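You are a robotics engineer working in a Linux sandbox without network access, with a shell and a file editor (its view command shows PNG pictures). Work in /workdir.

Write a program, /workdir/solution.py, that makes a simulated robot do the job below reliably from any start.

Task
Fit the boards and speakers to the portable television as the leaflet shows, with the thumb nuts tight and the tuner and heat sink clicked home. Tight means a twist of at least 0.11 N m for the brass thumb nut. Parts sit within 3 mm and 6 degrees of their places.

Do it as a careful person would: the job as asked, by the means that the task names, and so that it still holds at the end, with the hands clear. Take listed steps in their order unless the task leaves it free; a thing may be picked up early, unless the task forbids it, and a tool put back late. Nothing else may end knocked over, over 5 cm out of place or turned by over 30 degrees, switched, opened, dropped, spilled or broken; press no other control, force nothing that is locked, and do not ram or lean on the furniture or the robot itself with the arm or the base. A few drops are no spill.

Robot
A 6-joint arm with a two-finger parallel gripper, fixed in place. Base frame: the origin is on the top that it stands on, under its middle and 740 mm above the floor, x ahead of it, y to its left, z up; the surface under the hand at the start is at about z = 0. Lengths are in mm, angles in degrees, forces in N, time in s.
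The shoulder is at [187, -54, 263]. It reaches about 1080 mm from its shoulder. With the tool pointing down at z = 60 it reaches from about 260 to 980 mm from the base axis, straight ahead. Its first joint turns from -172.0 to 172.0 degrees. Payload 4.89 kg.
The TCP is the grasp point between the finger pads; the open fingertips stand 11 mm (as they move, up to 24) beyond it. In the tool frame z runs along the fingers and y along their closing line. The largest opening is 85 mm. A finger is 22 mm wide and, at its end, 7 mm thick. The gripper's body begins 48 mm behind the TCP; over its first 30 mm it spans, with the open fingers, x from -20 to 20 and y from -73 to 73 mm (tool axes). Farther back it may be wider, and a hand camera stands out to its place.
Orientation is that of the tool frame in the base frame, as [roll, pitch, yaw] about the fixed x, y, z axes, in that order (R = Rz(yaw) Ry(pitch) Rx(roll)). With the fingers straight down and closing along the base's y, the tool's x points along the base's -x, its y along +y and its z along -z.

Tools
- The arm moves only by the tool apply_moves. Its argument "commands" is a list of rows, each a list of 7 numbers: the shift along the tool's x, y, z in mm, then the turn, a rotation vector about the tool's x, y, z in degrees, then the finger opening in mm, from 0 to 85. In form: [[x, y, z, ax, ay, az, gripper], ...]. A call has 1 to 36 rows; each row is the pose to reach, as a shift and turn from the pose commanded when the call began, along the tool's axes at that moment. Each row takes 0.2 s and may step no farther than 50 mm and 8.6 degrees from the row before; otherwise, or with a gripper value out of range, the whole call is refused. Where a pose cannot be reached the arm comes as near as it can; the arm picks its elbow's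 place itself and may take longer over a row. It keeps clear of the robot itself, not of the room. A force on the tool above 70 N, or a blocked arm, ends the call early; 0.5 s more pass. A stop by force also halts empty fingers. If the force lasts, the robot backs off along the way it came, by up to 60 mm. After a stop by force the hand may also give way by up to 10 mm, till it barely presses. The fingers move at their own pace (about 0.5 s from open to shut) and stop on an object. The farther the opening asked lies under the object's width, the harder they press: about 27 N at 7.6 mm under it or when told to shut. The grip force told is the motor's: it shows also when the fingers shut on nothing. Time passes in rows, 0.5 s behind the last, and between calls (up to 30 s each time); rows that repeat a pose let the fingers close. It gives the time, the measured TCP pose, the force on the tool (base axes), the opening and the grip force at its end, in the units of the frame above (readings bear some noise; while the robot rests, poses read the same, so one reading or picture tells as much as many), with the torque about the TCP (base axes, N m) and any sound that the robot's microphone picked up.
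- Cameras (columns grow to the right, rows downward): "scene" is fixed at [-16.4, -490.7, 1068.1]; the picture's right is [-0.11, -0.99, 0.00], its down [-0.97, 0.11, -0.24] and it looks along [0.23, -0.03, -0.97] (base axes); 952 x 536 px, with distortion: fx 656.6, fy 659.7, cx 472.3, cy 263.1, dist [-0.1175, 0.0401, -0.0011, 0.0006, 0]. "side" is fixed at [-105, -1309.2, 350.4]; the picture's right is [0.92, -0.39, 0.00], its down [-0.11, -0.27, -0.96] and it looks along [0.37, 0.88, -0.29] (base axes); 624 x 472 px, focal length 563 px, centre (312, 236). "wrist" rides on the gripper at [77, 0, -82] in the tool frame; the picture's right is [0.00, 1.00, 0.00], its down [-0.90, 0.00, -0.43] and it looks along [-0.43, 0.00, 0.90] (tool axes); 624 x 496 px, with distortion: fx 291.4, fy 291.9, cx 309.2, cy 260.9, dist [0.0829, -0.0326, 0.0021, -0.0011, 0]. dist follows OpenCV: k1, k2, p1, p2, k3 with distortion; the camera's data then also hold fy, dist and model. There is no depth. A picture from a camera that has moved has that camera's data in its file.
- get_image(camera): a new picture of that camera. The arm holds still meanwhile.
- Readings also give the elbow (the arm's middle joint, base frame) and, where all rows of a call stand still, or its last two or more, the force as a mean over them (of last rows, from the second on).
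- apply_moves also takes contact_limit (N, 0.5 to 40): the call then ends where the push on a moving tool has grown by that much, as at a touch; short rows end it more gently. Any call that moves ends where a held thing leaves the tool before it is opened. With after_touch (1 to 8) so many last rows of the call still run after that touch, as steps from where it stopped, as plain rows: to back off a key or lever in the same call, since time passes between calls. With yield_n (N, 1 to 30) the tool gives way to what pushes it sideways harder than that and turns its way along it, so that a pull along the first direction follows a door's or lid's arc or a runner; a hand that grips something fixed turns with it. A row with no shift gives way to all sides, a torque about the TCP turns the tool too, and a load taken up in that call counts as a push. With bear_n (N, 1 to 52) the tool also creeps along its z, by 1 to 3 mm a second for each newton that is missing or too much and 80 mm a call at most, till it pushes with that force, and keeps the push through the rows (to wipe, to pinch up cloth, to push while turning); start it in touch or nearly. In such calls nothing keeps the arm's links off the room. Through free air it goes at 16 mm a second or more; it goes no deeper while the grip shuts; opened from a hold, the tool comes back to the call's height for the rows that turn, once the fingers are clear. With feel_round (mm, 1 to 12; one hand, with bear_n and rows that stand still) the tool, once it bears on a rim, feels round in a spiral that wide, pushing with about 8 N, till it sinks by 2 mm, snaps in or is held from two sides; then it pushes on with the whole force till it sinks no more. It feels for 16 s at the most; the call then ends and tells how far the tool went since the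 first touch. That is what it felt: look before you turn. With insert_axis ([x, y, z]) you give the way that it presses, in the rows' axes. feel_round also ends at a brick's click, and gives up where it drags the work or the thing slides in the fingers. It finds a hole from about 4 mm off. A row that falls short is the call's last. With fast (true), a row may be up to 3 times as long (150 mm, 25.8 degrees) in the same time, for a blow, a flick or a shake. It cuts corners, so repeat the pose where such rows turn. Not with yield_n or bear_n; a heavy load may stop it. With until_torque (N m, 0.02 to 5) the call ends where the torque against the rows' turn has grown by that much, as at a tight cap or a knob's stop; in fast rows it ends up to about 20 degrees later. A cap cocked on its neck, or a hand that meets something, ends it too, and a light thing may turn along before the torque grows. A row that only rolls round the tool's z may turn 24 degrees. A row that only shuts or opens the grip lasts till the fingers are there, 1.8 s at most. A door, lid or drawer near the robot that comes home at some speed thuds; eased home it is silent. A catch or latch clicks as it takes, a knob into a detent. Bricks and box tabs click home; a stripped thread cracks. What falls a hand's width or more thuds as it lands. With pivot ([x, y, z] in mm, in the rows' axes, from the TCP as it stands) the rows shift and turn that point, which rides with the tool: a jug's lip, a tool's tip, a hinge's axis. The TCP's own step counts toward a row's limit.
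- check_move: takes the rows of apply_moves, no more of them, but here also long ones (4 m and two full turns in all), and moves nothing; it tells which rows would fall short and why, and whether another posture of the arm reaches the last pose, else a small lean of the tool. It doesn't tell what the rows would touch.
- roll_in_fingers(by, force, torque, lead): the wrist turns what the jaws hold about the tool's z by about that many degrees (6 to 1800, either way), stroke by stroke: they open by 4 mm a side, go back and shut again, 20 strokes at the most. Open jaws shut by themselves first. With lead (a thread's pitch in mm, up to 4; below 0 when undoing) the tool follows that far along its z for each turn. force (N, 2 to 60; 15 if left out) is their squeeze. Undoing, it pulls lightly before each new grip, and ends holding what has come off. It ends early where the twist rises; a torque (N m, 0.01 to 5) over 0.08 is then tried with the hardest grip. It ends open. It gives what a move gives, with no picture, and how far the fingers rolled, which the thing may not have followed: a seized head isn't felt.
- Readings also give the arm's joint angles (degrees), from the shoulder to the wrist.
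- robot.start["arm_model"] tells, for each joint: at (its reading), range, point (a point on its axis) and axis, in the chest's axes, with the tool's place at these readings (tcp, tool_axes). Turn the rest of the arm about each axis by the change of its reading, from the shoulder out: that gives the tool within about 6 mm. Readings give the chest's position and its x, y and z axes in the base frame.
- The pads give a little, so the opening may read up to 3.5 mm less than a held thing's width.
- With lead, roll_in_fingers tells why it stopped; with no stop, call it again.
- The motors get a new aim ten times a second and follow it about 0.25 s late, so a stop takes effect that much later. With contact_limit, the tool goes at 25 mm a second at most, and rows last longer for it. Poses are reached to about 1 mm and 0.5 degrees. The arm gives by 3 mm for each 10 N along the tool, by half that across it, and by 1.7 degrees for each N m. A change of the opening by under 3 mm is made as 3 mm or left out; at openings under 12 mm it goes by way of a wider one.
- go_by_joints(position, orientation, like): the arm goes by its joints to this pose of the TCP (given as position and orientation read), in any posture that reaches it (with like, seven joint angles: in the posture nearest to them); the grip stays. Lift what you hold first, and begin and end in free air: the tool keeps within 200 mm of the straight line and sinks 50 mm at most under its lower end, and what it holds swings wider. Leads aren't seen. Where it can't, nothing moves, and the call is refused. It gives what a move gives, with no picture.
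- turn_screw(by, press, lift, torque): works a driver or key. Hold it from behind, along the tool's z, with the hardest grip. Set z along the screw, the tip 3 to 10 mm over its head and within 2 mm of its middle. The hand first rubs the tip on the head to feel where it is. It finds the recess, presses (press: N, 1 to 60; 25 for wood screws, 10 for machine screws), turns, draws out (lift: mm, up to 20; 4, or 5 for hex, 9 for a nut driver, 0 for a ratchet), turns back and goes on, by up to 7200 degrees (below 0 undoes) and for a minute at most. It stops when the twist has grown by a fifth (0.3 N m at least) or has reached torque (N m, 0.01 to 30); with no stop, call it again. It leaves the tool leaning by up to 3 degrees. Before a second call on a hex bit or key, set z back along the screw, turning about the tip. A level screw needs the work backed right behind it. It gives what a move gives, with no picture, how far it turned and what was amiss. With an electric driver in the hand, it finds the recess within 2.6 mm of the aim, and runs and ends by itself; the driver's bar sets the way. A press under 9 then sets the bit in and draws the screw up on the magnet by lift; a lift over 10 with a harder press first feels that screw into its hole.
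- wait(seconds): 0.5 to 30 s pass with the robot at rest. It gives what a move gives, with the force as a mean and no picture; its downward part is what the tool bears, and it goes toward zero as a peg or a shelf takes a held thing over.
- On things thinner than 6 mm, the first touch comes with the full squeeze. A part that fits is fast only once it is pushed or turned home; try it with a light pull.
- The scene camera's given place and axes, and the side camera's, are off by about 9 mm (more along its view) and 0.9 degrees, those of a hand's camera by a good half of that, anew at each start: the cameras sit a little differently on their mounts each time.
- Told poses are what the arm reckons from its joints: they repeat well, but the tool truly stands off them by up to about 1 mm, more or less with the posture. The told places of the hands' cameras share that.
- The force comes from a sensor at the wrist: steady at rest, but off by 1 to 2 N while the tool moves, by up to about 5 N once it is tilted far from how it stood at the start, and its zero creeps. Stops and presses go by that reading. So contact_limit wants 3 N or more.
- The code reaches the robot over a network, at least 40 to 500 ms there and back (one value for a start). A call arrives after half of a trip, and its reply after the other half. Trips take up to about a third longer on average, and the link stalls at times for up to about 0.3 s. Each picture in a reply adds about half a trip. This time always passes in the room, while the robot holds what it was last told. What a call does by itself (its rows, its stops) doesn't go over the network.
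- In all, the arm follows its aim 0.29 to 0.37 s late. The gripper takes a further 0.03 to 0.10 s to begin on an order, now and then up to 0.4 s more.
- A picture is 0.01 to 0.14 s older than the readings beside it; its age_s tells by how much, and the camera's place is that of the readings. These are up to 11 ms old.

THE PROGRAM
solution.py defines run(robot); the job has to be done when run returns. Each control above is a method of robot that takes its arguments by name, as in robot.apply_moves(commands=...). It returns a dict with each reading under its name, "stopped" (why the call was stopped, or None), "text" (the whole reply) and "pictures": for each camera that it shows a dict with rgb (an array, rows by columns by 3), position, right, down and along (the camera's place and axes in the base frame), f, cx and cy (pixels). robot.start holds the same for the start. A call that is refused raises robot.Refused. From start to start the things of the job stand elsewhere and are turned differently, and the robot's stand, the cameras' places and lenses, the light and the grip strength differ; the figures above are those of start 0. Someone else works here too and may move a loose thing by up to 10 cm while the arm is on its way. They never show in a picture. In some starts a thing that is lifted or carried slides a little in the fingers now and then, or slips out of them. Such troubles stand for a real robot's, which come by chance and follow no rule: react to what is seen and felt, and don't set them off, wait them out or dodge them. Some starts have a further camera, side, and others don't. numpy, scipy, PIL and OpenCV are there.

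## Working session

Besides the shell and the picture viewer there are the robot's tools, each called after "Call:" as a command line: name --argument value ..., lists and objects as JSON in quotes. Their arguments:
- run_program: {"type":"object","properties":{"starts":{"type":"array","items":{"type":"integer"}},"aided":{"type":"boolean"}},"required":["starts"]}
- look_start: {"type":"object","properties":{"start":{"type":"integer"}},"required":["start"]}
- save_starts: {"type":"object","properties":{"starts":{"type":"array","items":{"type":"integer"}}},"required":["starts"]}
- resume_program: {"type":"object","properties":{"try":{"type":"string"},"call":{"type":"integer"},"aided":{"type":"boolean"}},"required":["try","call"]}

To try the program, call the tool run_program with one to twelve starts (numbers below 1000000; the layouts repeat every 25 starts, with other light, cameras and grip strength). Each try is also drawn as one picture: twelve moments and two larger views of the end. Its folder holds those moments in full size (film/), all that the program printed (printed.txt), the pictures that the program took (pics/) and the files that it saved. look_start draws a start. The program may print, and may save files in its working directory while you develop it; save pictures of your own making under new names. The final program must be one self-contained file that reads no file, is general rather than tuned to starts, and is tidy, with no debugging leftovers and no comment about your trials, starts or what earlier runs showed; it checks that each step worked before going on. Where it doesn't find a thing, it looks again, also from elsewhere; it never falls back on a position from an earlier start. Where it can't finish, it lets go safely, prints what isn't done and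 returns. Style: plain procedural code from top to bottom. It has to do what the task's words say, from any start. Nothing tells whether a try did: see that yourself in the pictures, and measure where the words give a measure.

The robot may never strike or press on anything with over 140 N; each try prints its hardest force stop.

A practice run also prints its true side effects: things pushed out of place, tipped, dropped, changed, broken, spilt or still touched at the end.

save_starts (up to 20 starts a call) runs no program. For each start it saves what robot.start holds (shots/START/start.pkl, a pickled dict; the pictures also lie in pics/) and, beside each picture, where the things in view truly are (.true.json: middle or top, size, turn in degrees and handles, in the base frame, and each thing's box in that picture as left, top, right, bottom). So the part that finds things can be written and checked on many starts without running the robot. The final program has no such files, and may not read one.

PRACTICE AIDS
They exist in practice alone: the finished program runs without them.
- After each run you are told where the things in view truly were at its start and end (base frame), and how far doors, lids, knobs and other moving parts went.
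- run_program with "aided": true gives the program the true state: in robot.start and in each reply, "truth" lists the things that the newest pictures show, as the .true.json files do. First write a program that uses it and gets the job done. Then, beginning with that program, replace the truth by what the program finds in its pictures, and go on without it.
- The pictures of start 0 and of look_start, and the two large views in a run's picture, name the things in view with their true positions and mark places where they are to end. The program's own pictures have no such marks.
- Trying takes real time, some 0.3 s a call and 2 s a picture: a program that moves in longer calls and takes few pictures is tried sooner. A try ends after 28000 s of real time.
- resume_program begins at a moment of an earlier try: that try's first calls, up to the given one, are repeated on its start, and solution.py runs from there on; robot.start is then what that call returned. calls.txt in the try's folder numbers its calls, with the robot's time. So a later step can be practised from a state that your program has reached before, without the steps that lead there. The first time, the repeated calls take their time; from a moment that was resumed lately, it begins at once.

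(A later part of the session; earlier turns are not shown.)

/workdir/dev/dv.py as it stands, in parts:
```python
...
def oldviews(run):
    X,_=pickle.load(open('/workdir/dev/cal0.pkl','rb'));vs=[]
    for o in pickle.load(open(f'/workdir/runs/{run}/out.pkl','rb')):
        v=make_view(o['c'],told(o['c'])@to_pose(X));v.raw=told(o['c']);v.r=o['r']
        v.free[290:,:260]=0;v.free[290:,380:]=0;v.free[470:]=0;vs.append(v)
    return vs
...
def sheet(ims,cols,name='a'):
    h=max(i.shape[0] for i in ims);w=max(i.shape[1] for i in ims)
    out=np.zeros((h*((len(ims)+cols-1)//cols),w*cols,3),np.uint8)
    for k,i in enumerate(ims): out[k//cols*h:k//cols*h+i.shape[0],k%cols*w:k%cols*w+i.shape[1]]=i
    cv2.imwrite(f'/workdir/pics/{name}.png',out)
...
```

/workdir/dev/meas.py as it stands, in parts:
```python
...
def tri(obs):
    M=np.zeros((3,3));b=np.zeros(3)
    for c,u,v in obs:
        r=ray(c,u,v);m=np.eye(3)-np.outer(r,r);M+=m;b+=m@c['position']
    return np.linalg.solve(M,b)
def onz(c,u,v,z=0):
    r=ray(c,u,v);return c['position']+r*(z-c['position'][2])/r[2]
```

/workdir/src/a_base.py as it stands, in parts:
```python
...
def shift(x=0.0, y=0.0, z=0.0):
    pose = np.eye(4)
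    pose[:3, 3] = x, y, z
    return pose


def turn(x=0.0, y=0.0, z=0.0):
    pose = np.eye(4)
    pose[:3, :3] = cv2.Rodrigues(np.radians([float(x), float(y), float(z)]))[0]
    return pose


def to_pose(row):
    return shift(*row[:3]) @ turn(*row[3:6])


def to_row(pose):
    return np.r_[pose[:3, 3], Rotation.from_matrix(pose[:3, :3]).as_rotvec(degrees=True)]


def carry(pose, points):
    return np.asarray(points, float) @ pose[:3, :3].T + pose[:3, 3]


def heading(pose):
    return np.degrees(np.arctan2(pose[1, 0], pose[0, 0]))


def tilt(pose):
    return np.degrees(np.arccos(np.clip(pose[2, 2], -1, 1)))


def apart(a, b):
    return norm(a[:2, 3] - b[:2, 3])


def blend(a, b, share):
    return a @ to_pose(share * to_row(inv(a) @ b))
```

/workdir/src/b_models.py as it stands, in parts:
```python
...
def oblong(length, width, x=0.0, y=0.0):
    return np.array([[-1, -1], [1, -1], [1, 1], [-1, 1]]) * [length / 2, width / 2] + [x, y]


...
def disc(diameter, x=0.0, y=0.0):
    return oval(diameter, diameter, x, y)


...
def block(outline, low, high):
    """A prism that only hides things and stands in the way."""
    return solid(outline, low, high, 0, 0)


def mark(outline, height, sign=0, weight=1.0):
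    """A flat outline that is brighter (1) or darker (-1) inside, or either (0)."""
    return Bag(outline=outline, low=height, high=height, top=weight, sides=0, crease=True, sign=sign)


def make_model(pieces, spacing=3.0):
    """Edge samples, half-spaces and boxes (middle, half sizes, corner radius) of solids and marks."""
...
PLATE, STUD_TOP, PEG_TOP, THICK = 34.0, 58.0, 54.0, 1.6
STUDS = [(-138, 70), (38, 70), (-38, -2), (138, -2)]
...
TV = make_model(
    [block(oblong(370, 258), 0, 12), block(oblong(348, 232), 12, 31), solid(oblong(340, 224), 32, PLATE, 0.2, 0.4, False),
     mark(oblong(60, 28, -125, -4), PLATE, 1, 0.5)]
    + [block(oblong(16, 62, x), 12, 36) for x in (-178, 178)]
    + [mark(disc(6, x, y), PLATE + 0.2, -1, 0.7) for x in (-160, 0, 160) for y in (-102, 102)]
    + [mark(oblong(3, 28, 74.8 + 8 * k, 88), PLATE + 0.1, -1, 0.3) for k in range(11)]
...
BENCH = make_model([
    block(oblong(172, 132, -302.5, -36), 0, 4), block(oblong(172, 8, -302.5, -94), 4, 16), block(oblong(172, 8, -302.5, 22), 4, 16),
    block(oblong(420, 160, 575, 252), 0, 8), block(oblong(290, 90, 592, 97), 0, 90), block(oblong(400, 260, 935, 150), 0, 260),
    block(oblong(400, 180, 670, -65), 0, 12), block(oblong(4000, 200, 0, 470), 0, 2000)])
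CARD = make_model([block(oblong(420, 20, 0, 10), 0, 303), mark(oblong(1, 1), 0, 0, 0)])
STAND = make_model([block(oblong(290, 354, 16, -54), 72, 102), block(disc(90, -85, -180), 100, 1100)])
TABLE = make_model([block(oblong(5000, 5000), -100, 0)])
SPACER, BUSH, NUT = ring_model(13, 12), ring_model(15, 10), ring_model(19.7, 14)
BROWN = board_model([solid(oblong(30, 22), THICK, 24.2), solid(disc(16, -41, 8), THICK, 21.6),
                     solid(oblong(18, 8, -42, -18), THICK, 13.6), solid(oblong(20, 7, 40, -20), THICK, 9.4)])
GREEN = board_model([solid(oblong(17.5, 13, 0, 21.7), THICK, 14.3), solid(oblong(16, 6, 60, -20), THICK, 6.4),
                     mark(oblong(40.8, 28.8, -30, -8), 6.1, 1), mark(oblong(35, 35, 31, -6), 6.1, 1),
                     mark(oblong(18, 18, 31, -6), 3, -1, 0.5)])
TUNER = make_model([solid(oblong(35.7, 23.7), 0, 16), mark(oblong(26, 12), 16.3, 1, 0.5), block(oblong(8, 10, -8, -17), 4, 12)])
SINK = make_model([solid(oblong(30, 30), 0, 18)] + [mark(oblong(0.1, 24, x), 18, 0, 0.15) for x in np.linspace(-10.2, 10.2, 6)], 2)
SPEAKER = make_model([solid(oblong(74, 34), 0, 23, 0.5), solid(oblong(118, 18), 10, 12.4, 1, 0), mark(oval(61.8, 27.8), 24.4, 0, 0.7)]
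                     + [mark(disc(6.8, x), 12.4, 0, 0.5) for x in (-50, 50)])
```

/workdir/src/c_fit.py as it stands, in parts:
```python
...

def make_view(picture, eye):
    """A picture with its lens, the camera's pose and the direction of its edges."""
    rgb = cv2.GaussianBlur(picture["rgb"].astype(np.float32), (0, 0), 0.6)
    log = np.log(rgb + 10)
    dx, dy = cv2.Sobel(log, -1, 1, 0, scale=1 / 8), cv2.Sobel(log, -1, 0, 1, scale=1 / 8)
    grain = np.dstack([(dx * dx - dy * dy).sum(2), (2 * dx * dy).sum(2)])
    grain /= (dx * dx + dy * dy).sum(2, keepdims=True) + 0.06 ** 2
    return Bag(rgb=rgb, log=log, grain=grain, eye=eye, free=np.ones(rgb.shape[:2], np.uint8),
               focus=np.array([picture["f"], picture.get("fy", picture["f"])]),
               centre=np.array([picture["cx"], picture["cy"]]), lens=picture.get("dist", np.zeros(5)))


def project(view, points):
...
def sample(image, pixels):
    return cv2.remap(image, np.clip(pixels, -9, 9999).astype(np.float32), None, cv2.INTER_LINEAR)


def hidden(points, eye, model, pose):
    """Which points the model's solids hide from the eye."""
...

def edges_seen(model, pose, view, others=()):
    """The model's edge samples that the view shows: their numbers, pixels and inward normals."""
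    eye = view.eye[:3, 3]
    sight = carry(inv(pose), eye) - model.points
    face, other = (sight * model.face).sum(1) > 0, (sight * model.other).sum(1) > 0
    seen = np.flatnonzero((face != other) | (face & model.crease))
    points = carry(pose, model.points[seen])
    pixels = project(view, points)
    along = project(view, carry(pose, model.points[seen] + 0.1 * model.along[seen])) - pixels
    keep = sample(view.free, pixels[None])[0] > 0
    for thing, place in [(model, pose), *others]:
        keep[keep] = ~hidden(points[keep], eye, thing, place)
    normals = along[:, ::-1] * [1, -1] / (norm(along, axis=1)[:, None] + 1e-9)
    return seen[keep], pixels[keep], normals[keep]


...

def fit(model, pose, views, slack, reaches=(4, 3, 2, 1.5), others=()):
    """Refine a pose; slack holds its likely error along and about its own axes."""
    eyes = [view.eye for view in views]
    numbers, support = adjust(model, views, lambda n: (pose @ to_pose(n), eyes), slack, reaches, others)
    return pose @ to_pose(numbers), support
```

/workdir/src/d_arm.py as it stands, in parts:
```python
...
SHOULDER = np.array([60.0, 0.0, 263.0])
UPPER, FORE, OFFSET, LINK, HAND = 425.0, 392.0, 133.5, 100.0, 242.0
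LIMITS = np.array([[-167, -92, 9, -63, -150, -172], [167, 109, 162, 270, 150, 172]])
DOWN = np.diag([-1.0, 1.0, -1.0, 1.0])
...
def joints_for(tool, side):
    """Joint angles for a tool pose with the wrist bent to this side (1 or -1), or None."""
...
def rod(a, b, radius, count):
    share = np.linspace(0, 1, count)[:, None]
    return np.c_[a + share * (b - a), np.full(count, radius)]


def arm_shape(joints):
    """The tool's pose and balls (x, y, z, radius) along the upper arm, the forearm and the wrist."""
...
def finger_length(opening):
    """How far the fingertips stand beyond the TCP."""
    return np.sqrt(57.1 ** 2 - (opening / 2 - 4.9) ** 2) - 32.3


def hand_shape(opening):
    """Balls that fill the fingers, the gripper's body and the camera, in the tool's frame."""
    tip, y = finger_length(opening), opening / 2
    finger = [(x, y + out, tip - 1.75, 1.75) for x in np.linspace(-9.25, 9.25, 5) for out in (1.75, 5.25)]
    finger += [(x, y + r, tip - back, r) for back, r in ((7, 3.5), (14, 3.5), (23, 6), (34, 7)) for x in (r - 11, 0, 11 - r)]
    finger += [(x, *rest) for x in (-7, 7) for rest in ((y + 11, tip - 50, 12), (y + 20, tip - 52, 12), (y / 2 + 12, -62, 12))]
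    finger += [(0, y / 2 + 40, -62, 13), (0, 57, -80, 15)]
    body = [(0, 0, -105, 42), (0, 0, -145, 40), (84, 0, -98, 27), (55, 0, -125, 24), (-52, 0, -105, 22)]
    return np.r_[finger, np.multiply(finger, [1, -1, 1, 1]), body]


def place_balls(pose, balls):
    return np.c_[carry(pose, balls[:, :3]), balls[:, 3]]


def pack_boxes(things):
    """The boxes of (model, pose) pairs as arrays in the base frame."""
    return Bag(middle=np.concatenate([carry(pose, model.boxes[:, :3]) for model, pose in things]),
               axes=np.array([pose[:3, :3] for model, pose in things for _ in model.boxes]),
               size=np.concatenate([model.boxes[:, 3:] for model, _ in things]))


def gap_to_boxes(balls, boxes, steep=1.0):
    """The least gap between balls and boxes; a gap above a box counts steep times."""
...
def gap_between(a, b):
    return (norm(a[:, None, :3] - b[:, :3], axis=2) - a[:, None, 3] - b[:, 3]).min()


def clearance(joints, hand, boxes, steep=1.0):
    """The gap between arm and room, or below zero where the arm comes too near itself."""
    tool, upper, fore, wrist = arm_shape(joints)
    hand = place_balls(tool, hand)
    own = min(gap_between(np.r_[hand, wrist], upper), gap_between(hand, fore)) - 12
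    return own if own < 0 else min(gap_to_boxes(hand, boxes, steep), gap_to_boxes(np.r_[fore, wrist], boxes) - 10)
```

View /workdir/pics/a.png

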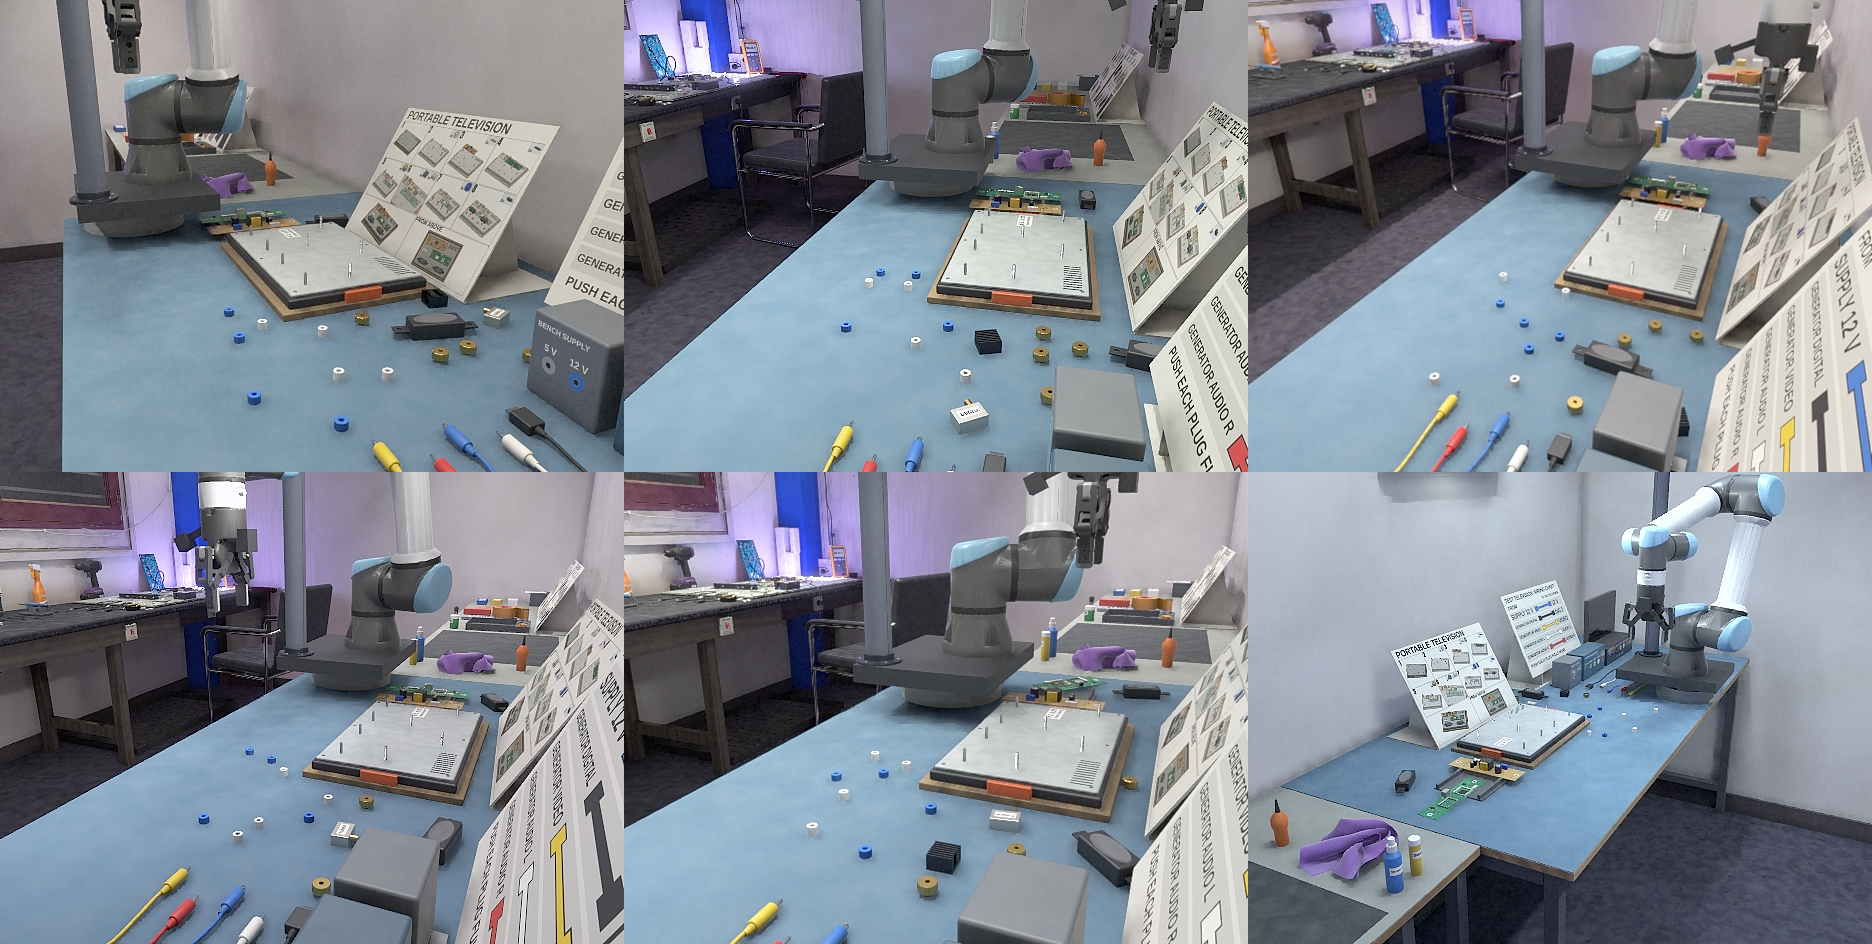

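```bash
cd /workdir; python3 - <<'E'
s=open('src/b_models.py').read()
s=s.replace("block(oblong(400, 260, 935, 150), 0, 260),\n    block(oblong(400, 180, 670, -65), 0, 12), block(oblong(4000, 200, 0, 470), 0, 2000)])",
"block(oblong(400, 280, 935, 190), 0, 360),\n    block(oblong(400, 180, 670, -65), 0, 12), block(oblong(4000, 200, 0, 475), 0, 2000), block(oblong(900, 900, -1030, 0), 0, 150)])")
s=s.replace("CARD = make_model([block(oblong(420, 20, 0, 10), 0, 303), mark(oblong(1, 1), 0, 0, 0)])","CARD = make_model([block(oblong(420, 20, 0, 10), 0, 303)])")
s=s.replace("STAND = make_model([block(oblong(290, 354, 16, -54), 72, 102), block(disc(90, -85, -180), 100, 1100)])","STAND = make_model([block(disc(250), 0, 60), block(oblong(290, 354, 16, -54), 58, 102), block(disc(90, -85, -180), 100, 1100)])")
open('src/b_models.py','w').write(s)
s=open('src/d_arm.py').read()
s=s.replace("[167, 109, 162, 270, 150, 172]","[167, 109, 156, 270, 150, 172]").replace("-63, -150","-64, -150")
s=s.replace("own = min(gap_between(np.r_[hand, wrist], upper), gap_between(hand, fore)) - 12","own = min(gap_between(hand, np.r_[upper, fore]), gap_between(wrist, upper)) - 28")
s=s.replace("(84, 0, -98, 27), (55, 0, -125, 24), (-52, 0, -105, 22)]","(82, 0, -100, 26), (55, 0, -122, 22), (-48, 0, -105, 22)]")
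s=s.replace('''def place_balls(''','''def hand_model(opening):
    """The parts of the hand that hide things from its camera."""
    tip, y = finger_length(opening), opening / 2
    fingers = [block(oblong(length, far - near, 0, side * (near + far) / 2), -100, end) for side in (-1, 1)
               for length, near, far, end in ((23, y, y + 9, tip + 0.5), (23, y, y + 14, tip - 18), (40, y, y + 36, tip - 36),
                                              (40, 8, y + 9, tip - 52))]
    return make_model(fingers + [block(oblong(80, 90), -160, -62)])


def place_balls(''')
open('src/d_arm.py','w').write(s)
s=open('src/c_fit.py').read()
s=s.replace("def make_view(picture, eye):","def make_view(picture, eye, screens=()):").replace("free=np.ones(rgb.shape[:2], np.uint8),","screens=list(screens),")
s=s.replace("    keep = sample(view.free, pixels[None])[0] > 0\n    for thing, place in [(model, pose), *others]:\n        keep[keep] = ~hidden(points[keep], eye, thing, place)\n","    keep = shown(view, points, [(model, pose), *others])\n")
s=s.replace('''def edges_seen(''','''def shown(view, points, others=()):
    """Which points lie in the picture with neither the hand nor the other things in front of them."""
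    pixels = project(view, points)
    keep = np.all((pixels > 3) & (pixels < np.subtract(view.rgb.shape[1::-1], 4)), 1)
    for model, pose in [*view.screens, *others]:
        keep[keep] = ~hidden(points[keep], view.eye[:3, 3], model, pose)
    return keep


def edges_seen(''')
s=s.replace("    eye = view.eye[:3, 3]\n    sight = carry(inv(pose), eye) - model.points","    sight = carry(inv(pose), view.eye[:3, 3]) - model.points")
s=s[:s.index('def fit(')]+'''def fit(model, pose, views, slack, reaches=(4, 3, 2, 1.5), others=(), frame=None):
    """Refine a pose; slack holds its likely error along and about its own axes, or those of the frame."""
    frame = pose if frame is None else frame
    eyes, within = [view.eye for view in views], inv(frame) @ pose
    numbers, support = adjust(model, views, lambda n: (frame @ to_pose(n) @ within, eyes), slack, reaches, others)
    return frame @ to_pose(numbers) @ within, support


def scan(model, poses, view, span, step):
    """Slide each pose over a level grid. Returns (score, pose) for each, the best match of edge directions first."""
    line = np.arange(-span, span + step / 2, step)
    grid = np.array([(x, y, 0) for x in line for y in line])
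    grain = cv2.GaussianBlur(view.grain, (0, 0), max(0.6 * step * view.focus[0] / norm(poses[0][:3, 3] - view.eye[:3, 3]), 0.3))
    results = []
    for pose in poses:
        seen, _, normals = edges_seen(model, pose, view)
        scores = np.zeros(len(grid))
        if len(seen):
            wanted = np.c_[normals[:, 0] ** 2 - normals[:, 1] ** 2, 2 * normals.prod(1)] * model.weight[seen, None]
            found = sample(grain, project(view, carry(pose, model.points[seen]) + grid[:, None]))
            scores = (found * wanted).sum((1, 2)) / (model.weight[seen].sum() + 0.15 * model.weight.sum())
        results.append((scores.max(), shift(*grid[scores.argmax()]) @ pose))
    return sorted(results, key=lambda result: -result[0])


'''
open('src/c_fit.py','w').write(s)
s=open('dev/dv.py').read().replace("v.free[290:,:260]=0;v.free[290:,380:]=0;v.free[470:]=0;","T=np.eye(4);T[:3,:3]=Rotation.from_euler('xyz',o['r']['orientation'],degrees=True).as_matrix();T[:3,3]=o['r']['position'];v.screens=[(hand_model(o['r']['opening']),T)];");open('dev/dv.py','w').write(s)
E
cat > src/e_move.py <<'E'
# ---------------------------------------------------------------- moving

CRUISE = 80.0


def note(reply):
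    """Keep a reply's readings."""
    state.reply = reply
    state.tool = shift(*reply["position"])
    state.tool[:3, :3] = Rotation.from_euler("xyz", reply["orientation"], degrees=True).as_matrix()
    state.joints = np.delete(reply["joint angles"], 2)
    state.side = 1 if state.joints[4] > 0 else -1


def rows_for(poses):
    origin = inv(state.aim)
    return [[*map(float, to_row(origin @ pose)), float(state.grip)] for pose in poses]


def stride(a, b, step=46.0):
    """How many rows the way from a to b needs."""
    row = to_row(inv(a) @ b)
    return max(norm(row[:3]) / step, norm(row[3:]) / 8)


def line(a, b, step=46.0):
    count = max(1, int(np.ceil(stride(a, b, step))))
    return [blend(a, b, k / count) for k in range(1, count + 1)]


def follow(poses, **options):
    """Move through the poses, a row each. Returns whether the last was reached."""
    poses = list(poses)
    while poses:
        count = 1
        while count < min(len(poses), 36) and norm(to_row(inv(state.aim) @ poses[count])[3:]) < 170:
            count += 1
        note(state.robot.apply_moves(commands=rows_for(poses[:count]), **options))
        end, poses = poses[count - 1], poses[count:]
        if state.reply["stopped"] or stride(end, state.tool, 8) > 1:
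            state.aim = state.tool
            return False
        loaded = options or norm(state.reply["contact_force"]) > 4
        state.aim = end if loaded else blend(end, state.tool, 0.4)
    return True


def go_straight(goal, step=46.0):
    return follow(line(state.aim, goal, step) + [goal])


def set_fingers(opening):
    state.grip = opening
    note(state.robot.apply_moves(commands=rows_for([state.aim])))
    return state.reply["opening"]


def obstacles(without=None):
    return pack_boxes(state.fixtures + [(part.kind.model, part.pose) for part in state.parts if part is not without])


def load_shape(model, grip):
    """Small balls round a held thing's foot and top, in the tool's frame."""
    points = [box[:3] + (box[3:6] - 1) * corner for box in model.boxes
              for corner in product(np.linspace(-1, 1, 2 + int(box[3] / 12)), (-1, 1), (-1, 1))]
    return place_balls(inv(grip), np.c_[points, np.ones(len(points))])


def path_gap(poses, side, hand, boxes):
    """The least clearance along a path, or -1 where the arm cannot follow it."""
    least, last = np.inf, None
    for pose in poses:
        joints = joints_for(pose, side)
        if joints is None or last is not None and np.abs(joints - last).max() > 40:
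            return -1.0
        least, last = min(least, clearance(joints, hand, boxes, 3)), joints
        if least < 0:
            break
    return least


def ways_up(pose, side, hand, boxes):
    """Paths from a pose to cruising height and above, sliding out from under an overhang where needed."""
    balls = place_balls(pose, hand)
    rise = max(CRUISE - (balls[:, 2] - balls[:, 3]).min(), 0)
    slides = [(0, 0)] + [(far * np.cos(a), far * np.sin(a)) for far in (50, 90) for a in np.radians(range(0, 360, 45))]
    for slide in slides:
        corners = [pose, shift(0, 0, 20) @ pose, shift(*slide, 20) @ pose] if any(slide) else [pose]
        corners.append(shift(*slide, max(rise, 20 * any(slide))) @ pose)
        checked = [p for a, b in zip(corners, corners[1:]) for p in line(a, b, 12)]
        if path_gap(checked[1:], side, hand, boxes) > (6 if any(slide) else 1):
            break
    else:
        return []
    ways = [corners]
    for extra in (50, 110, 180, 260):
        top = shift(0, 0, extra) @ corners[-1]
        if path_gap(line(ways[-1][-1], top), side, hand, boxes) < 8:
            break
        ways.append(corners[:-1] + [top])
    return ways


def swing(stops, hand, boxes, margin):
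    """Tool poses along straight lines in joint space, or None where these come too low or too near something."""
    poses = []
    for a, b in zip(stops, stops[1:]):
        count = int(max(stride(arm_shape(a)[0], arm_shape(b)[0]), np.abs(b - a).max() / 10)) + 1
        while True:
            steps = np.linspace(a, b, count + 1)
            tools = [arm_shape(joints)[0] for joints in steps]
            longest = max(map(stride, tools, tools[1:]))
            if longest <= 1:
                break
            count = int(count * longest) + 1
        for joints, tool in zip(steps[1:], tools[1:]):
            balls = place_balls(tool, hand)
            if (balls[:, 2] - balls[:, 3]).min() < CRUISE - 5 or clearance(joints, hand, boxes) < margin:
                return None
        poses += tools[1:]
    return poses


def find_route(start, goal, side, hand, boxes):
    """Rows from start to goal: up, across and down, if need be by way of a raised, drawn-in posture."""
    ups, downs = ways_up(start, side, hand, boxes), ways_up(goal, side, hand, boxes)
    pairs = sorted(product(range(len(ups)), range(len(downs))), key=sum)
    for drawn_in in [None, (-5, 115, 110), (-15, 105, 90)] if side > 0 else [None, (14, 116, -50), (20, 100, -60)]:
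        for up, down in ((ups[i], downs[k]) for i, k in pairs):
            a, b = joints_for(up[-1], side), joints_for(down[-1], side)
            if a is None or b is None:
                continue
            middle = [np.array([end[0], *drawn_in, 90 * side, end[5]]) for end in (a, b)] if drawn_in else []
            margin = np.clip(0.8 * min(clearance(end, hand, boxes) for end in (a, b)), 2, 20)
            across = swing([a, *middle, b], hand, boxes, margin)
            if across:
                legs = [[p for a, b in zip(way, way[1:]) if stride(a, b) > 0.01 for p in line(a, b) + [b]] for way in (up, down[::-1])]
                return legs[0] + across + across[-1:] + legs[1]
    return None


def in_reach(poses):
    """The robot's own verdict on a path."""
    picked = poses[::-1][::len(poses) // 36 + 1][::-1]
    return not state.robot.check_move(commands=rows_for(picked))["would fall short"]


def change_side(hand, boxes):
    """Flip the wrist to its other posture, over the most open place."""
    spots = [turn(z=pan) @ shift(400, 0, 240) @ DOWN for pan in range(-130, 131, 10)]
    spots = [shift(*SHOULDER[:2]) @ spot for spot in spots]
    room = [min(gap_to_boxes(np.array([[*spot[:2, 3], 480, 290]]), boxes), 60) - 0.1 * apart(spot, state.tool) for spot in spots]
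    for k in np.argsort(room)[::-1][:4]:
        here = spots[k] @ turn(z=np.clip(state.joints[5], -120, 120) - joints_for(spots[k], state.side)[5])
        route = find_route(state.aim, here, state.side, hand, boxes)
        if route and in_reach(route) and follow(route):
            there = here @ turn(z=180)
            angles = Rotation.from_matrix(there[:3, :3]).as_euler("xyz", degrees=True)
            like = np.insert(joints_for(there, -state.side), 2, 0)
            try:
                note(state.robot.go_by_joints(position=there[:3, 3].tolist(), orientation=angles.tolist(), like=like.tolist()))
            except state.robot.Refused:
                continue
            state.aim = state.tool
            return


def travel(goal, side, opening=None):
    """Bring the tool to a pose by a clear way. Returns whether it got there."""
    hand = np.r_[hand_shape(state.reply["opening"]), hand_shape(state.grip if opening is None else opening)]
    if state.held:
        hand = np.r_[hand, load_shape(state.held.kind.model, state.held.grip)]
    boxes = obstacles(state.held)
    if side != state.side:
        change_side(hand, boxes)
    route = side == state.side and find_route(state.aim, goal, side, hand, boxes)
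    if not route or not in_reach(route):
        return False
    state.grip = state.grip if opening is None else opening
    return follow(route)


def effort(joints, origin):
    """About how many seconds lie between two postures."""
    return np.abs(joints - origin).max() / 40 + 15 * (joints[4] * origin[4] < 0)


def snap():
    """A picture from the hand's camera, placed by the tool's reading and the camera's mount."""
    picture = state.robot.get_image(camera="wrist")["pictures"]["wrist"]
    told = camera_pose(picture)
    told[:3, 3] = carry(state.tool, state.lens_place)
    view = make_view(picture, told @ state.mount, [(hand_model(state.reply["opening"]), state.tool)])
    view.told = told
    return view


def camera_pose(picture):
    pose = shift(*picture["position"])
    pose[:3, :3] = Rotation.from_matrix(np.transpose([picture["right"], picture["down"], picture["along"]])).as_matrix()
    return pose


def look_at(point, distance, near=None):
    """A picture of a point from about straight above it, or from as steep a side as the arm allows."""
    near = state.joints if near is None else near
    aim = np.append(state.lens_place + distance * np.array([-0.16, 0, 0.99]), 1)
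    hand, boxes = hand_shape(state.grip), obstacles()
    sight = pack_boxes(state.fixtures[1:])
    first = heading(arm_shape(near)[0] @ DOWN)
    options = []
    for lean, yaw, side in product((0, 15, -15, 30, -30, 45), range(0, 360, 30), (1, -1)):
        axes = turn(z=first + yaw) @ turn(y=-lean) @ DOWN
        tool = shift(*(point - (axes @ aim)[:3])) @ axes
        joints = joints_for(tool, side)
        if joints is not None:
            options.append((effort(joints, near) + abs(lean) / 5, len(options), tool, joints, side))
    for _, _, tool, joints, side in sorted(options):
        ray = rod(carry(tool, state.lens_place), point + 45 * UP, 8, 12)
        if clearance(joints, hand, boxes) > 20 and gap_to_boxes(ray, sight) > 0 and travel(tool, side):
            return snap()
    return None


E
cat > src/g_handle.py <<'E'
# ---------------------------------------------------------------- grips

def pinches(width, floor, leans, x=0.0, yaws=(0,), cost=0.0):
    """Grips from above across a thing's y (turned by yaw), with the fingertips' lowest corner at the floor."""
    grips = []
    for yaw, lean, (play, tight) in product(yaws, leans, ((14, 0), (7, 6))):
        corner = np.sign(lean)
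        tips = shift(x, 0, floor + 5 * abs(np.sin(np.radians(lean)))) @ turn(z=yaw) @ turn(y=-lean) @ DOWN
        grips.append(Bag(pose=tips @ shift(6 * corner, 0, -finger_length(width)), width=width, opening=width + play,
                         cost=cost + tight + 0.5 * abs(lean) + 4 * abs(corner)))
    return grips


def make_kind(name, model, grips, turns, entry):
    return Bag(name=name, model=model, grips=sorted(grips, key=lambda grip: grip.cost), entry=entry,
               spins=[turn(z=angle) for angle in np.arange(turns) * 360 / turns])


LEANS = (0, 12, -12, 24, -24, 36, -36)
BOTH = (0, 180)
KINDS = Bag(
    spacer=make_kind("white spacer", SPACER, pinches(13, 2, LEANS), 24, STUD_TOP - PLATE),
    bush=make_kind("blue bush", BUSH, pinches(15, 2, LEANS), 24, PEG_TOP - PLATE),
    nut=make_kind("brass thumb nut", NUT, pinches(20, 6, LEANS), 24, STUD_TOP - PLATE - 12 - THICK),
    brown=make_kind("brown supply board", BROWN, [g for x in (0, 25, -25, 50, -50) for g in pinches(56, -4, LEANS, x, BOTH, abs(x) / 5)], 1, 12),
    green=make_kind("green signal board", GREEN, [g for x in (23, -23, 50, -50) for g in pinches(56, -4, LEANS, x, BOTH, abs(x) / 5)], 1, 12),
    tuner=make_kind("tuner", TUNER, pinches(36, 7, LEANS, 0, (90, 270)), 1, 5),
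    sink=make_kind("heat sink", SINK, pinches(30, 8, LEANS, 0, (90,)) + pinches(30, 8, LEANS, 0, (0,), 5), 2, 5),
    speaker=make_kind("slim speaker", SPEAKER, pinches(34, 8, LEANS), 2, PEG_TOP - PLATE - 10))

APPROACH, HOVER = 55.0, 14.0


def stances(poses, away, hand, boxes):
    """The ways to stand at one of the poses and at its stand-off, each with a cost for tight room."""
    found = []
    for pose, side in product(poses, (1, -1)):
        joints = joints_for(pose, side)
        gap = -1 if joints is None else path_gap(line(away(pose), pose, 20)[::-1] + [away(pose)], side, hand, boxes)
        if gap > 0.8:
            found.append(Bag(pose=pose, side=side, joints=joints, cost=40 * np.exp(-gap / 2.5)))
    return found


def place_stances(part, grip, goal, boxes):
    lift = shift(0, 0, part.kind.entry + HOVER)
    return stances([goal @ spin @ grip.pose for spin in part.kind.spins], lambda pose: lift @ pose, hand_shape(grip.width + 5), boxes)


def choose_grip(part, goal):
    """The cheapest grip that takes the part from where it lies and lets it be set at the goal, or None."""
    boxes, best = obstacles(part), None
    for grip in part.kind.grips:
        if best and grip.cost + 8 > best.cost:
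            break
        picks = stances([part.pose @ spin @ grip.pose for spin in part.kind.spins], lambda pose: pose @ shift(0, 0, -APPROACH),
                        np.r_[hand_shape(grip.opening), hand_shape(grip.width + 2)], boxes)
        for pick, place in product(picks, place_stances(part, grip, goal, boxes) if picks else []):
            cost = grip.cost + pick.cost + place.cost + effort(pick.joints, state.joints) + 2 * effort(place.joints, pick.joints)
            if not best or cost < best.cost:
                best = Bag(cost=cost, grip=grip, pick=pick, place=place)
    return best


# ---------------------------------------------------------------- handling

def pick_up(part, goal):
    """Look at the part, grip it and return the plan, or None where that did not work."""
    kind = part.kind
    plan = choose_grip(part, goal)
    views = [look_at(part.pose[:3, 3], 200 + kind.model.boxes[0, 3] * 0.6, plan.pick.joints)]
    pose = scan(kind.model, [part.pose @ turn(z=a) for a in (-3, 0, 3)], views[0], 8, 1)[0][1]
    part.pose, support = fit(kind.model, pose, views, [2, 2, 0.3, 0, 0, 2 * (len(kind.spins) < 3)])
    log("look", kind.name, rp(part.pose), support)
    plan = choose_grip(part, goal)
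    grip = inv(part.pose) @ plan.pick.pose
    if not travel(plan.pick.pose @ shift(0, 0, -APPROACH), plan.pick.side, plan.grip.opening):
        return None
    views.append(snap())
    flat = kind.model.boxes[0, 5] < 1
    part.pose, support = fit(kind.model, part.pose, views, [2, 2, 1.5, 2 * flat, flat, 2 * (len(kind.spins) < 3)])
    log("hover", rp(part.pose), support, "cost", plan.cost, plan.grip.cost, plan.pick.side, plan.place.side)
    if not go_straight(part.pose @ grip, 20):
        return None
    part.grip = inv(part.pose) @ state.tool
    width = set_fingers(max(plan.grip.width - 9, 0))
    log("grip", width, state.reply["finger_force"], state.reply["contact_force"], to_row(inv(grip) @ part.grip))
    state.held = part
    return plan


def lower(goal, limit, step=2.0):
    """Go down to a tool pose till the push reaches the limit. Returns how far above it the tool stopped."""
    if not follow(line(state.aim, goal, step) + [goal], contact_limit=limit):
        state.aim = shift(0, 0, state.tool[2, 3] - goal[2, 3]) @ goal
    log("lower", state.tool[:3, 3] - goal[:3, 3], state.reply["contact_force"], state.reply["stopped"], sounds())
    return state.tool[2, 3] - goal[2, 3]


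def sounds():
    return [line for line in state.reply["text"].splitlines() if "sound" in line or "click" in line]


def set_on(part, place, plan):
    """Carry the held part over its place, measure both and lower it."""
    kind = part.kind
    spin = inv(state.tv @ place) @ plan.place.pose @ inv(part.grip)
    spin = min(kind.spins, key=lambda s: norm(s[:3, :3] - spin[:3, :3]))
    if not travel(shift(0, 0, kind.entry + HOVER) @ state.tv @ place @ spin @ part.grip, plan.place.side):
        log("no way", state.reply["text"])
        return False
    view = snap()
    held = state.tool @ inv(part.grip)
    frame = state.tool @ shift(0, 0, 18)
    pose, support = fit(kind.model, held, [view], [0.5, 0.4, 0.5, 0.5, 1, 0.5 * (len(kind.spins) < 3)], frame=frame)
    others = [(p.kind.model, pose if p is part else p.pose) for p in state.parts if p is part or p.fitted]
    tv, tv_support = fit(TV, state.tv, [view], [1, 1, 1, 0.1, 0.1, 0.15], (3, 2, 1.5), others, state.tv @ place)
    log("hand", to_row(inv(frame) @ pose @ inv(held) @ frame), support, "tv", to_row(inv(state.tv @ place) @ tv @ place), tv_support, state.reply["opening"])
    part.grip = inv(pose) @ state.tool
    goal = tv @ place @ spin @ part.grip
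    go_straight(shift(0, 0, kind.entry + 3) @ goal, 6)
    log("above", to_row(inv(goal) @ state.tool), state.reply["contact_force"])
    part.pose = tv @ place @ spin
    return goal


def let_go(part, width):
    set_fingers(width + 6)
    state.held = None
    go_straight(shift(0, 0, 45) @ state.aim, 20)


E
cat > src/f_find.py <<'E'
# ---------------------------------------------------------------- the television and the hand camera's mount

def calibrate():
    """Spin the camera over the television to find the television's pose and the camera's mount."""
    views, found = [], []
    over = shift(*state.tv[:2, 3], 175) @ DOWN
    over = over @ turn(z=-joints_for(over @ turn(z=1), 1)[5])
    for roll in np.array([135, 45, -45, -135]) * (1 if state.joints[5] > 0 else -1):
        if travel(over @ turn(z=roll), 1, 85):
            view = snap()
            guesses = [shift(0, 0, z) @ state.tv @ turn(z=a) for z in (-7, 0, 7) for a in (-2, 0, 2)]
            pose, support = fit(TV, scan(TV, guesses, view, 27, 3)[0][1], [view], [3, 3, 5, 0.4, 0.4, 1], (6, 4, 3, 2, 1.5))
            log("cal", rp(pose), support)
            if support > 0.4:
                views.append(view)
                found.append(pose)
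    if len(views) < 3:
        return False
    rows = np.concatenate([np.c_[np.eye(3)[:, :2], -view.told[:3, :3]] for view in views])
    x, y, *offset = np.linalg.lstsq(rows, np.concatenate([pose[:3, 3] for pose in found]), rcond=None)[0]
    tv = shift(x, y) @ turn(z=heading(found[0]))

    def arrange(n):
        return tv @ shift(*n[:2]) @ turn(z=n[2]), [view.told @ shift(*offset) @ to_pose(n[3:]) for view in views]

    numbers, support = adjust(TV, views, arrange, [3, 3, 1, 4, 4, 4, 1, 1, 1], (5, 4, 3, 2, 1.5, 1.5))
    state.tv, state.mount = arrange(numbers)[0], shift(*offset) @ to_pose(numbers[3:])
    log("calibrated", rp(state.tv), to_row(state.mount), support)
    return support > 0.5


def set_fixtures(leaflet):
    lean = turn(x=-29)
    state.fixtures = [(TABLE, np.eye(4)), (STAND, np.eye(4)), (TV, state.tv), (BENCH, state.tv),
                      (CARD, state.tv @ shift(*leaflet) @ lean), (CARD, state.tv @ shift(575, 170, 59) @ lean)]


def begin(robot):
    note(robot.start)
    state.robot, state.aim, state.grip, state.held = robot, state.tool, robot.start["opening"], None
    state.parts, state.mount = [], np.eye(4)
    state.lens_place = carry(inv(state.tool), robot.start["pictures"]["wrist"]["position"])


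E
cat > dev/wrap.py <<'E'
import pickle, time, os
np.set_printoptions(suppress=True, linewidth=220, precision=2)
def rp(p): return np.r_[p[:3,3],heading(p),tilt(p)]
def log(*a): print(f"[{CALLS[0]} {state.reply['t']:.0f}]",*[round(float(x),2) if isinstance(x,(float,np.floating)) else x for x in a])
CALLS=[0]
class Counted:
    def __init__(s,r): s.r=r;s.start=r.start;s.Refused=r.Refused
    def __getattr__(s,n):
        def f(**k):
            CALLS[0]+=1
            return getattr(s.r,n)(**k)
        return f
def keep(tag):
    d={k:v for k,v in vars(state).items() if k not in('robot','reply')}
    pickle.dump((d,CALLS[0]),open(f'state_{tag}.pkl','wb'));log('KEPT',tag)
def restore(robot,path):
    d,CALLS[0]=pickle.load(open(path,'rb'));vars(state).update(d);state.robot=robot;note(robot.start)
    for p in state.parts: p.kind=[k for k in vars(KINDS).values() if k.name==p.kind.name][0]
    set_fixtures(getattr(state,'leaflet',(22,148,0)))
E
cat > dev/m1.py <<'E'
def run(robot):
    robot=Counted(robot);begin(robot)
    state.tv=shift(268,-440)@turn(z=-90);set_fixtures((22,148,0))
    K=KINDS
    for k,ats in ((K.spacer,[(198,-813),(145,-792),(173,-682),(104,-631)]),(K.bush,[(41,-798),(64,-655),(73,-570),(108,-876)]),(K.nut,[(324,-799),(280,-801),(239,-671),(383,-846)]),
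                  (K.speaker,[(411,-191,164),(316,-737,166)]),(K.brown,[(232,-180,0,16)]),(K.green,[(232,-90,0,16)]),(K.tuner,[(419,-741,-153.9)]),(K.sink,[(375,-651,80.8)])):
        for a in ats:
            a=list(a)+[0,0];state.parts.append(Bag(kind=k,pose=shift(a[0],a[1],a[3])@turn(z=a[2]),fitted=False))
    calibrate();set_fixtures((22,148,0));keep('cal')
    jobs=[(K.spacer,shift(*at,PLATE)) for at in STUDS]+[(K.brown,shift(-50,70,46)),(K.green,shift(50,-2,46))]
    for n,(k,place) in enumerate(jobs):
        part=[p for p in state.parts if p.kind is k and not p.fitted][0]
        plan=pick_up(part,state.tv@place)
        if plan is None: log('no pick');return
        goal=set_on(part,place,plan)
        if goal is False: return
        if lower(shift(0,0,-.5)@goal,6)>3: keep('stuck');return
        let_go(part,plan.grip.width);part.fitted=True;keep(n)
E
cat > mk.sh <<'E'
#!/bin/bash
cd /workdir; cat src/[a-x]_*.py dev/wrap.py dev/$1.py > solution.py; python3 -m pyflakes solution.py 2>/dev/null; python3 -c "import solution"
E
chmod +x mk.sh; ./mk.sh m1
cat > dev/fake.py <<'E'
# kinematic stand-in for offline checks of the planner
class Fake:
    class Refused(Exception): pass
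    def __init__(s,start):
        s.start=start;s.T=shift(*start['position']);s.T[:3,:3]=Rotation.from_euler('xyz',start['orientation'],degrees=True).as_matrix();s.side=1;s.t=0;s.g=85;s.flips=0
    def reply(s):
        q=joints_for(s.T,s.side);assert q is not None,'unreachable'
        return dict(position=list(s.T[:3,3]),orientation=list(Rotation.from_matrix(s.T[:3,:3]).as_euler('xyz',degrees=True)),t=s.t,stopped=None,text='',contact_force=[0,0,0],ft_torque=[0,0,0],opening=s.g,finger_force=0,**{'joint angles':list(np.insert(q,2,0))})
    def apply_moves(s,commands,**k):
        assert len(commands)<=36;last=np.eye(4)
        for r in commands:
            p=to_pose(r);d=to_row(inv(last)@p);assert norm(d[:3])<=50 and (norm(d[3:])<=8.6 or norm(d[:5])<.01 and abs(d[5])<24.01),d;last=p
        s.T=s.T@last;s.t+=.2*len(commands)+.7;s.g=commands[-1][6];return s.reply()
    def check_move(s,commands): return {'would fall short':[],'text':''}
    def go_by_joints(s,position,orientation,like):
        s.T=shift(*position);s.T[:3,:3]=Rotation.from_euler('xyz',orientation,degrees=True).as_matrix();s.side=int(np.sign(like[5]));s.t+=10;s.flips+=1;return s.reply()
    def get_image(s,camera):
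        c=dict(s.start['pictures']['wrist']);return {'pictures':{'wrist':c}}
E
cat > dev/t7.py <<'E'
import pickle,time
exec(open('/workdir/solution.py').read());exec(open('/workdir/dev/fake.py').read())
def fit(m,p,*a,**k): return p,1
def scan(m,ps,*a): return [(1,ps[len(ps)//2])]
def adjust(m,v,a,s,r): return np.zeros(len(s)),1
def keep(t): log('keep',t,time.time()-t0)
t0=time.time();run(Fake(pickle.load(open('/workdir/shots/0/start.pkl','rb'))))
E
cd dev; python3 t7.py | grep -v -e '\] cal ' -e '\] hand' -e above -e lower -e '\] look'
```

```text
[0 0] keep cal 1.14
[0 0] no pick
```

```bash
cd /workdir/dev; cat > t8.py <<'E'
import pickle,time
exec(open('/workdir/solution.py').read());exec(open('/workdir/dev/fake.py').read())
begin(Fake(pickle.load(open('/workdir/shots/0/start.pkl','rb'))));state.tv=shift(268,-440)@turn(z=-90);set_fixtures((22,148,0))
b=obstacles();h=hand_shape(85);q=joints_for(state.tool,1);print(q,clearance(q,h,b))
tool,up,fore,wr=arm_shape(q);H=place_balls(tool,h);print(gap_between(H,up),gap_between(H,fore),gap_between(wr,up))
for f in state.fixtures: print(gap_to_boxes(H,pack_boxes([f])),gap_to_boxes(np.r_[fore,wr],pack_boxes([f])))
print(len(ways_up(state.tool,1,h,b)))
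E
python3 t8.py
```

```text
[-112.82   13.54   88.38  101.92   90.   -112.92] -22.191720680206046
412.09539784655726 108.17877138508464 292.24779739280143
342.5273342693288 495.19999999999993
291.4534922757328 -12.191720680206046
361.3859314883868 483.43687695665136
451.96456184479797 523.6251268124089
558.5337609579193 612.7809826187993
574.2368855367588 646.4488297566857
1
```

```bash
cd /workdir/dev; python3 - <<'E'
from meas import *
L=lambda i,c:pickle.load(open(f'/workdir/shots/{i}/start.pkl','rb'))['pictures'][c]
obs=[(L(0,'side'),90,200),(L(8,'side'),256,160),(L(17,'side'),294,149),(L(20,'side'),296,176),(L(4,'side'),252,186),(L(0,'scene'),258,487)]
print(tri(obs),[onz(*o,105) for o in obs])
from dv import *
ims=[]
for i,cam in ((0,'side'),(4,'side'),(21,'scene'),(20,'scene'),(7,'scene'),(11,'side')):
    c=L(i,cam);v=make_view(c,told(c));im=np.uint8(255*(c['rgb'][:,:,::-1]/255)**.7).copy()
    for z in range(100,1100,100):
        for p in project(v,np.c_[disc(50,-85,-180),np.full(24,z)]): cv2.circle(im,tuple(np.clip(p,-99,2000).astype(int)),1,(0,0,255),-1)
    for z in (60,100):
        o=oblong(290,354,16,-54)
        for p in project(v,np.c_[np.concatenate([np.linspace(o[k-1],o[k],30) for k in range(4)]),np.full(120,z)]): cv2.circle(im,tuple(np.clip(p,-99,2000).astype(int)),1,(0,255,0),-1)
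    ims.append(im[:472,:624])
sheet(ims,3)
E
```

```text
[ -81.42 -182.08  109.07] [array([ -85.49, -198.35,  105.  ]), array([ -92.2, -153.1,  105. ]), array([ -48.58, -198.9 ,  105.  ]), array([ -93.69, -166.31,  105.  ]), array([-146.36, -109.29,  105.  ]), array([ -76.34, -175.87,  105.  ])]
```

View /workdir/pics/a.png

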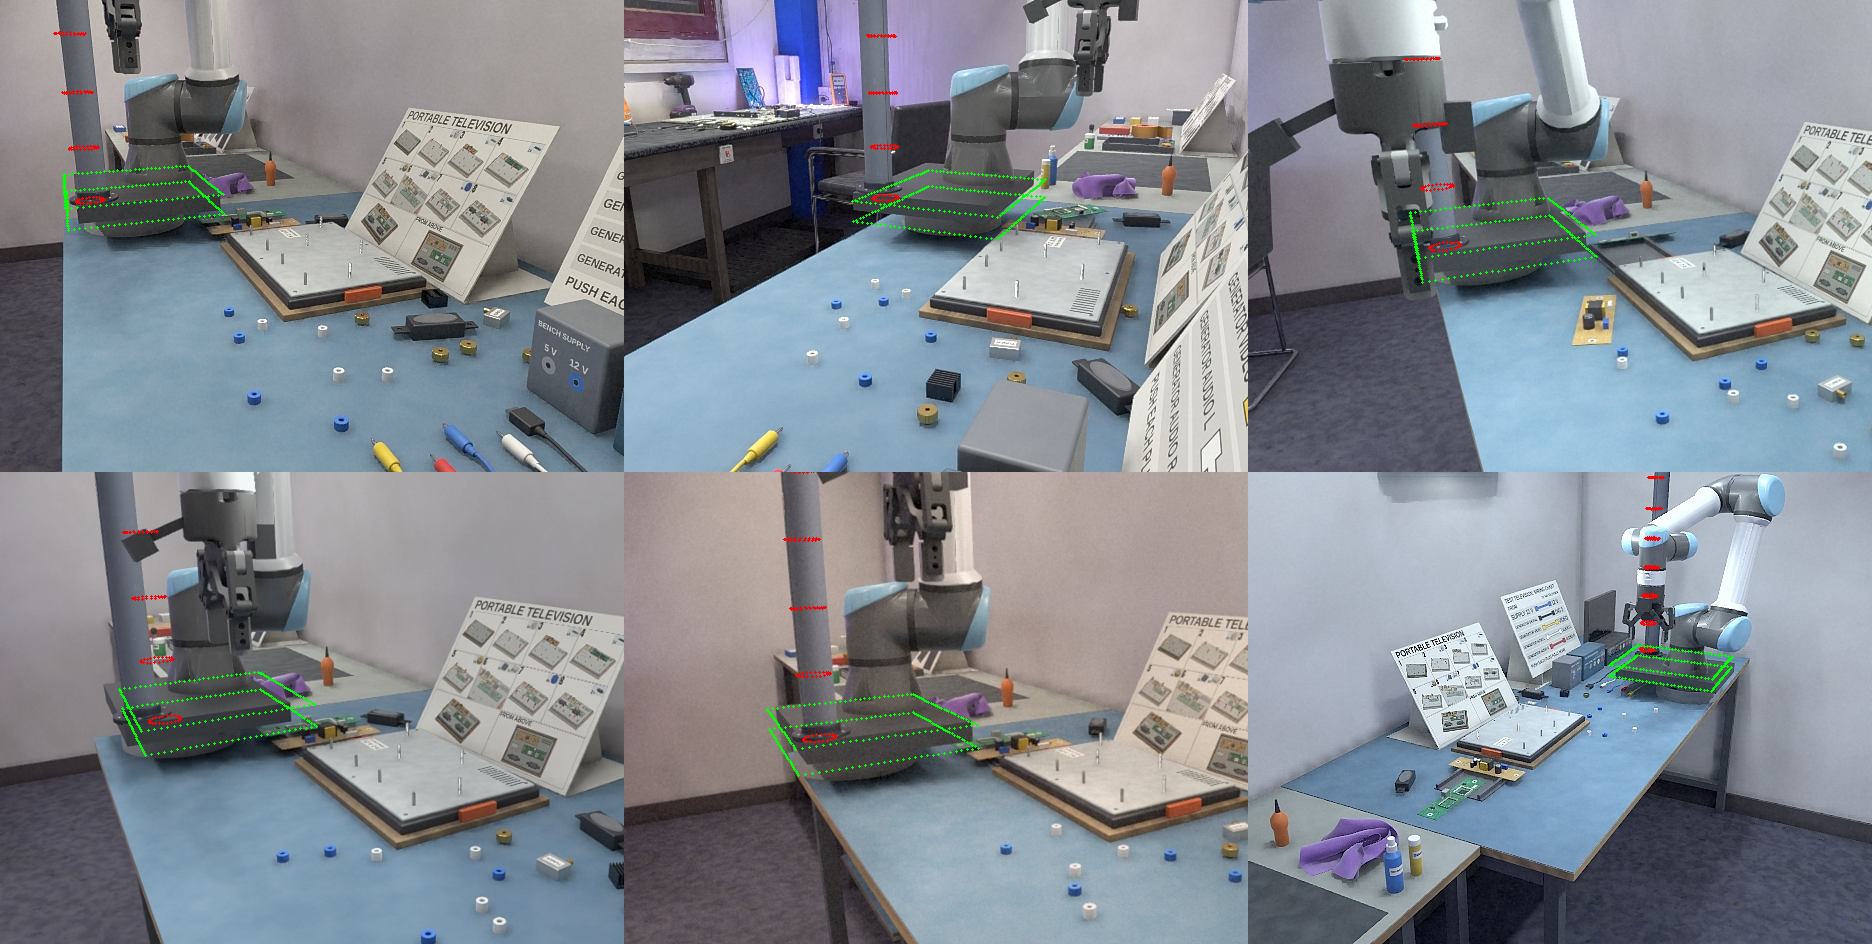

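```bash
cd /workdir; sed -i 's/block(disc(90, -85, -180), 100, 1100)/block(disc(54, -78, -178), 100, 1100)/' src/b_models.py
python3 - <<'E'
s=open('/workdir/src/d_arm.py').read()
s=s.replace("min(gap_to_boxes(hand, boxes, steep), gap_to_boxes(np.r_[fore, wrist], boxes) - 10)","min(gap_to_boxes(hand, boxes, steep), gap_to_boxes(np.r_[fore - [0, 0, 0, 10], wrist + [0, 0, 0, 12]], boxes))")
open('/workdir/src/d_arm.py','w').write(s)
E
./mk.sh m1; cd dev;  python3 t7.py | grep -v -e '\] cal ' -e '\] hand' -e above -e lower -e '\] look'
```

```text
[12 13] calibrated [ 134. -220.    0.  -90.    0.] [ 220.02 -120.92  -57.67    0.      0.      0.  ] 1
[12 13] keep cal 0.44Traceback (most recent call last):
  File "/workdir/dev/t7.py", line 7, in <module>
    t0=time.time();run(Fake(pickle.load(open('/workdir/shots/0/start.pkl','rb'))))
                   ~~~^^^^^^^^^^^^^^^^^^^^^^^^^^^^^^^^^^^^^^^^^^^^^^^^^^^^^^^^^^^^
  File "<string>", line 846, in run
  File "<string>", line 753, in pick_up
AttributeError: 'NoneType' object has no attribute 'pick'
```

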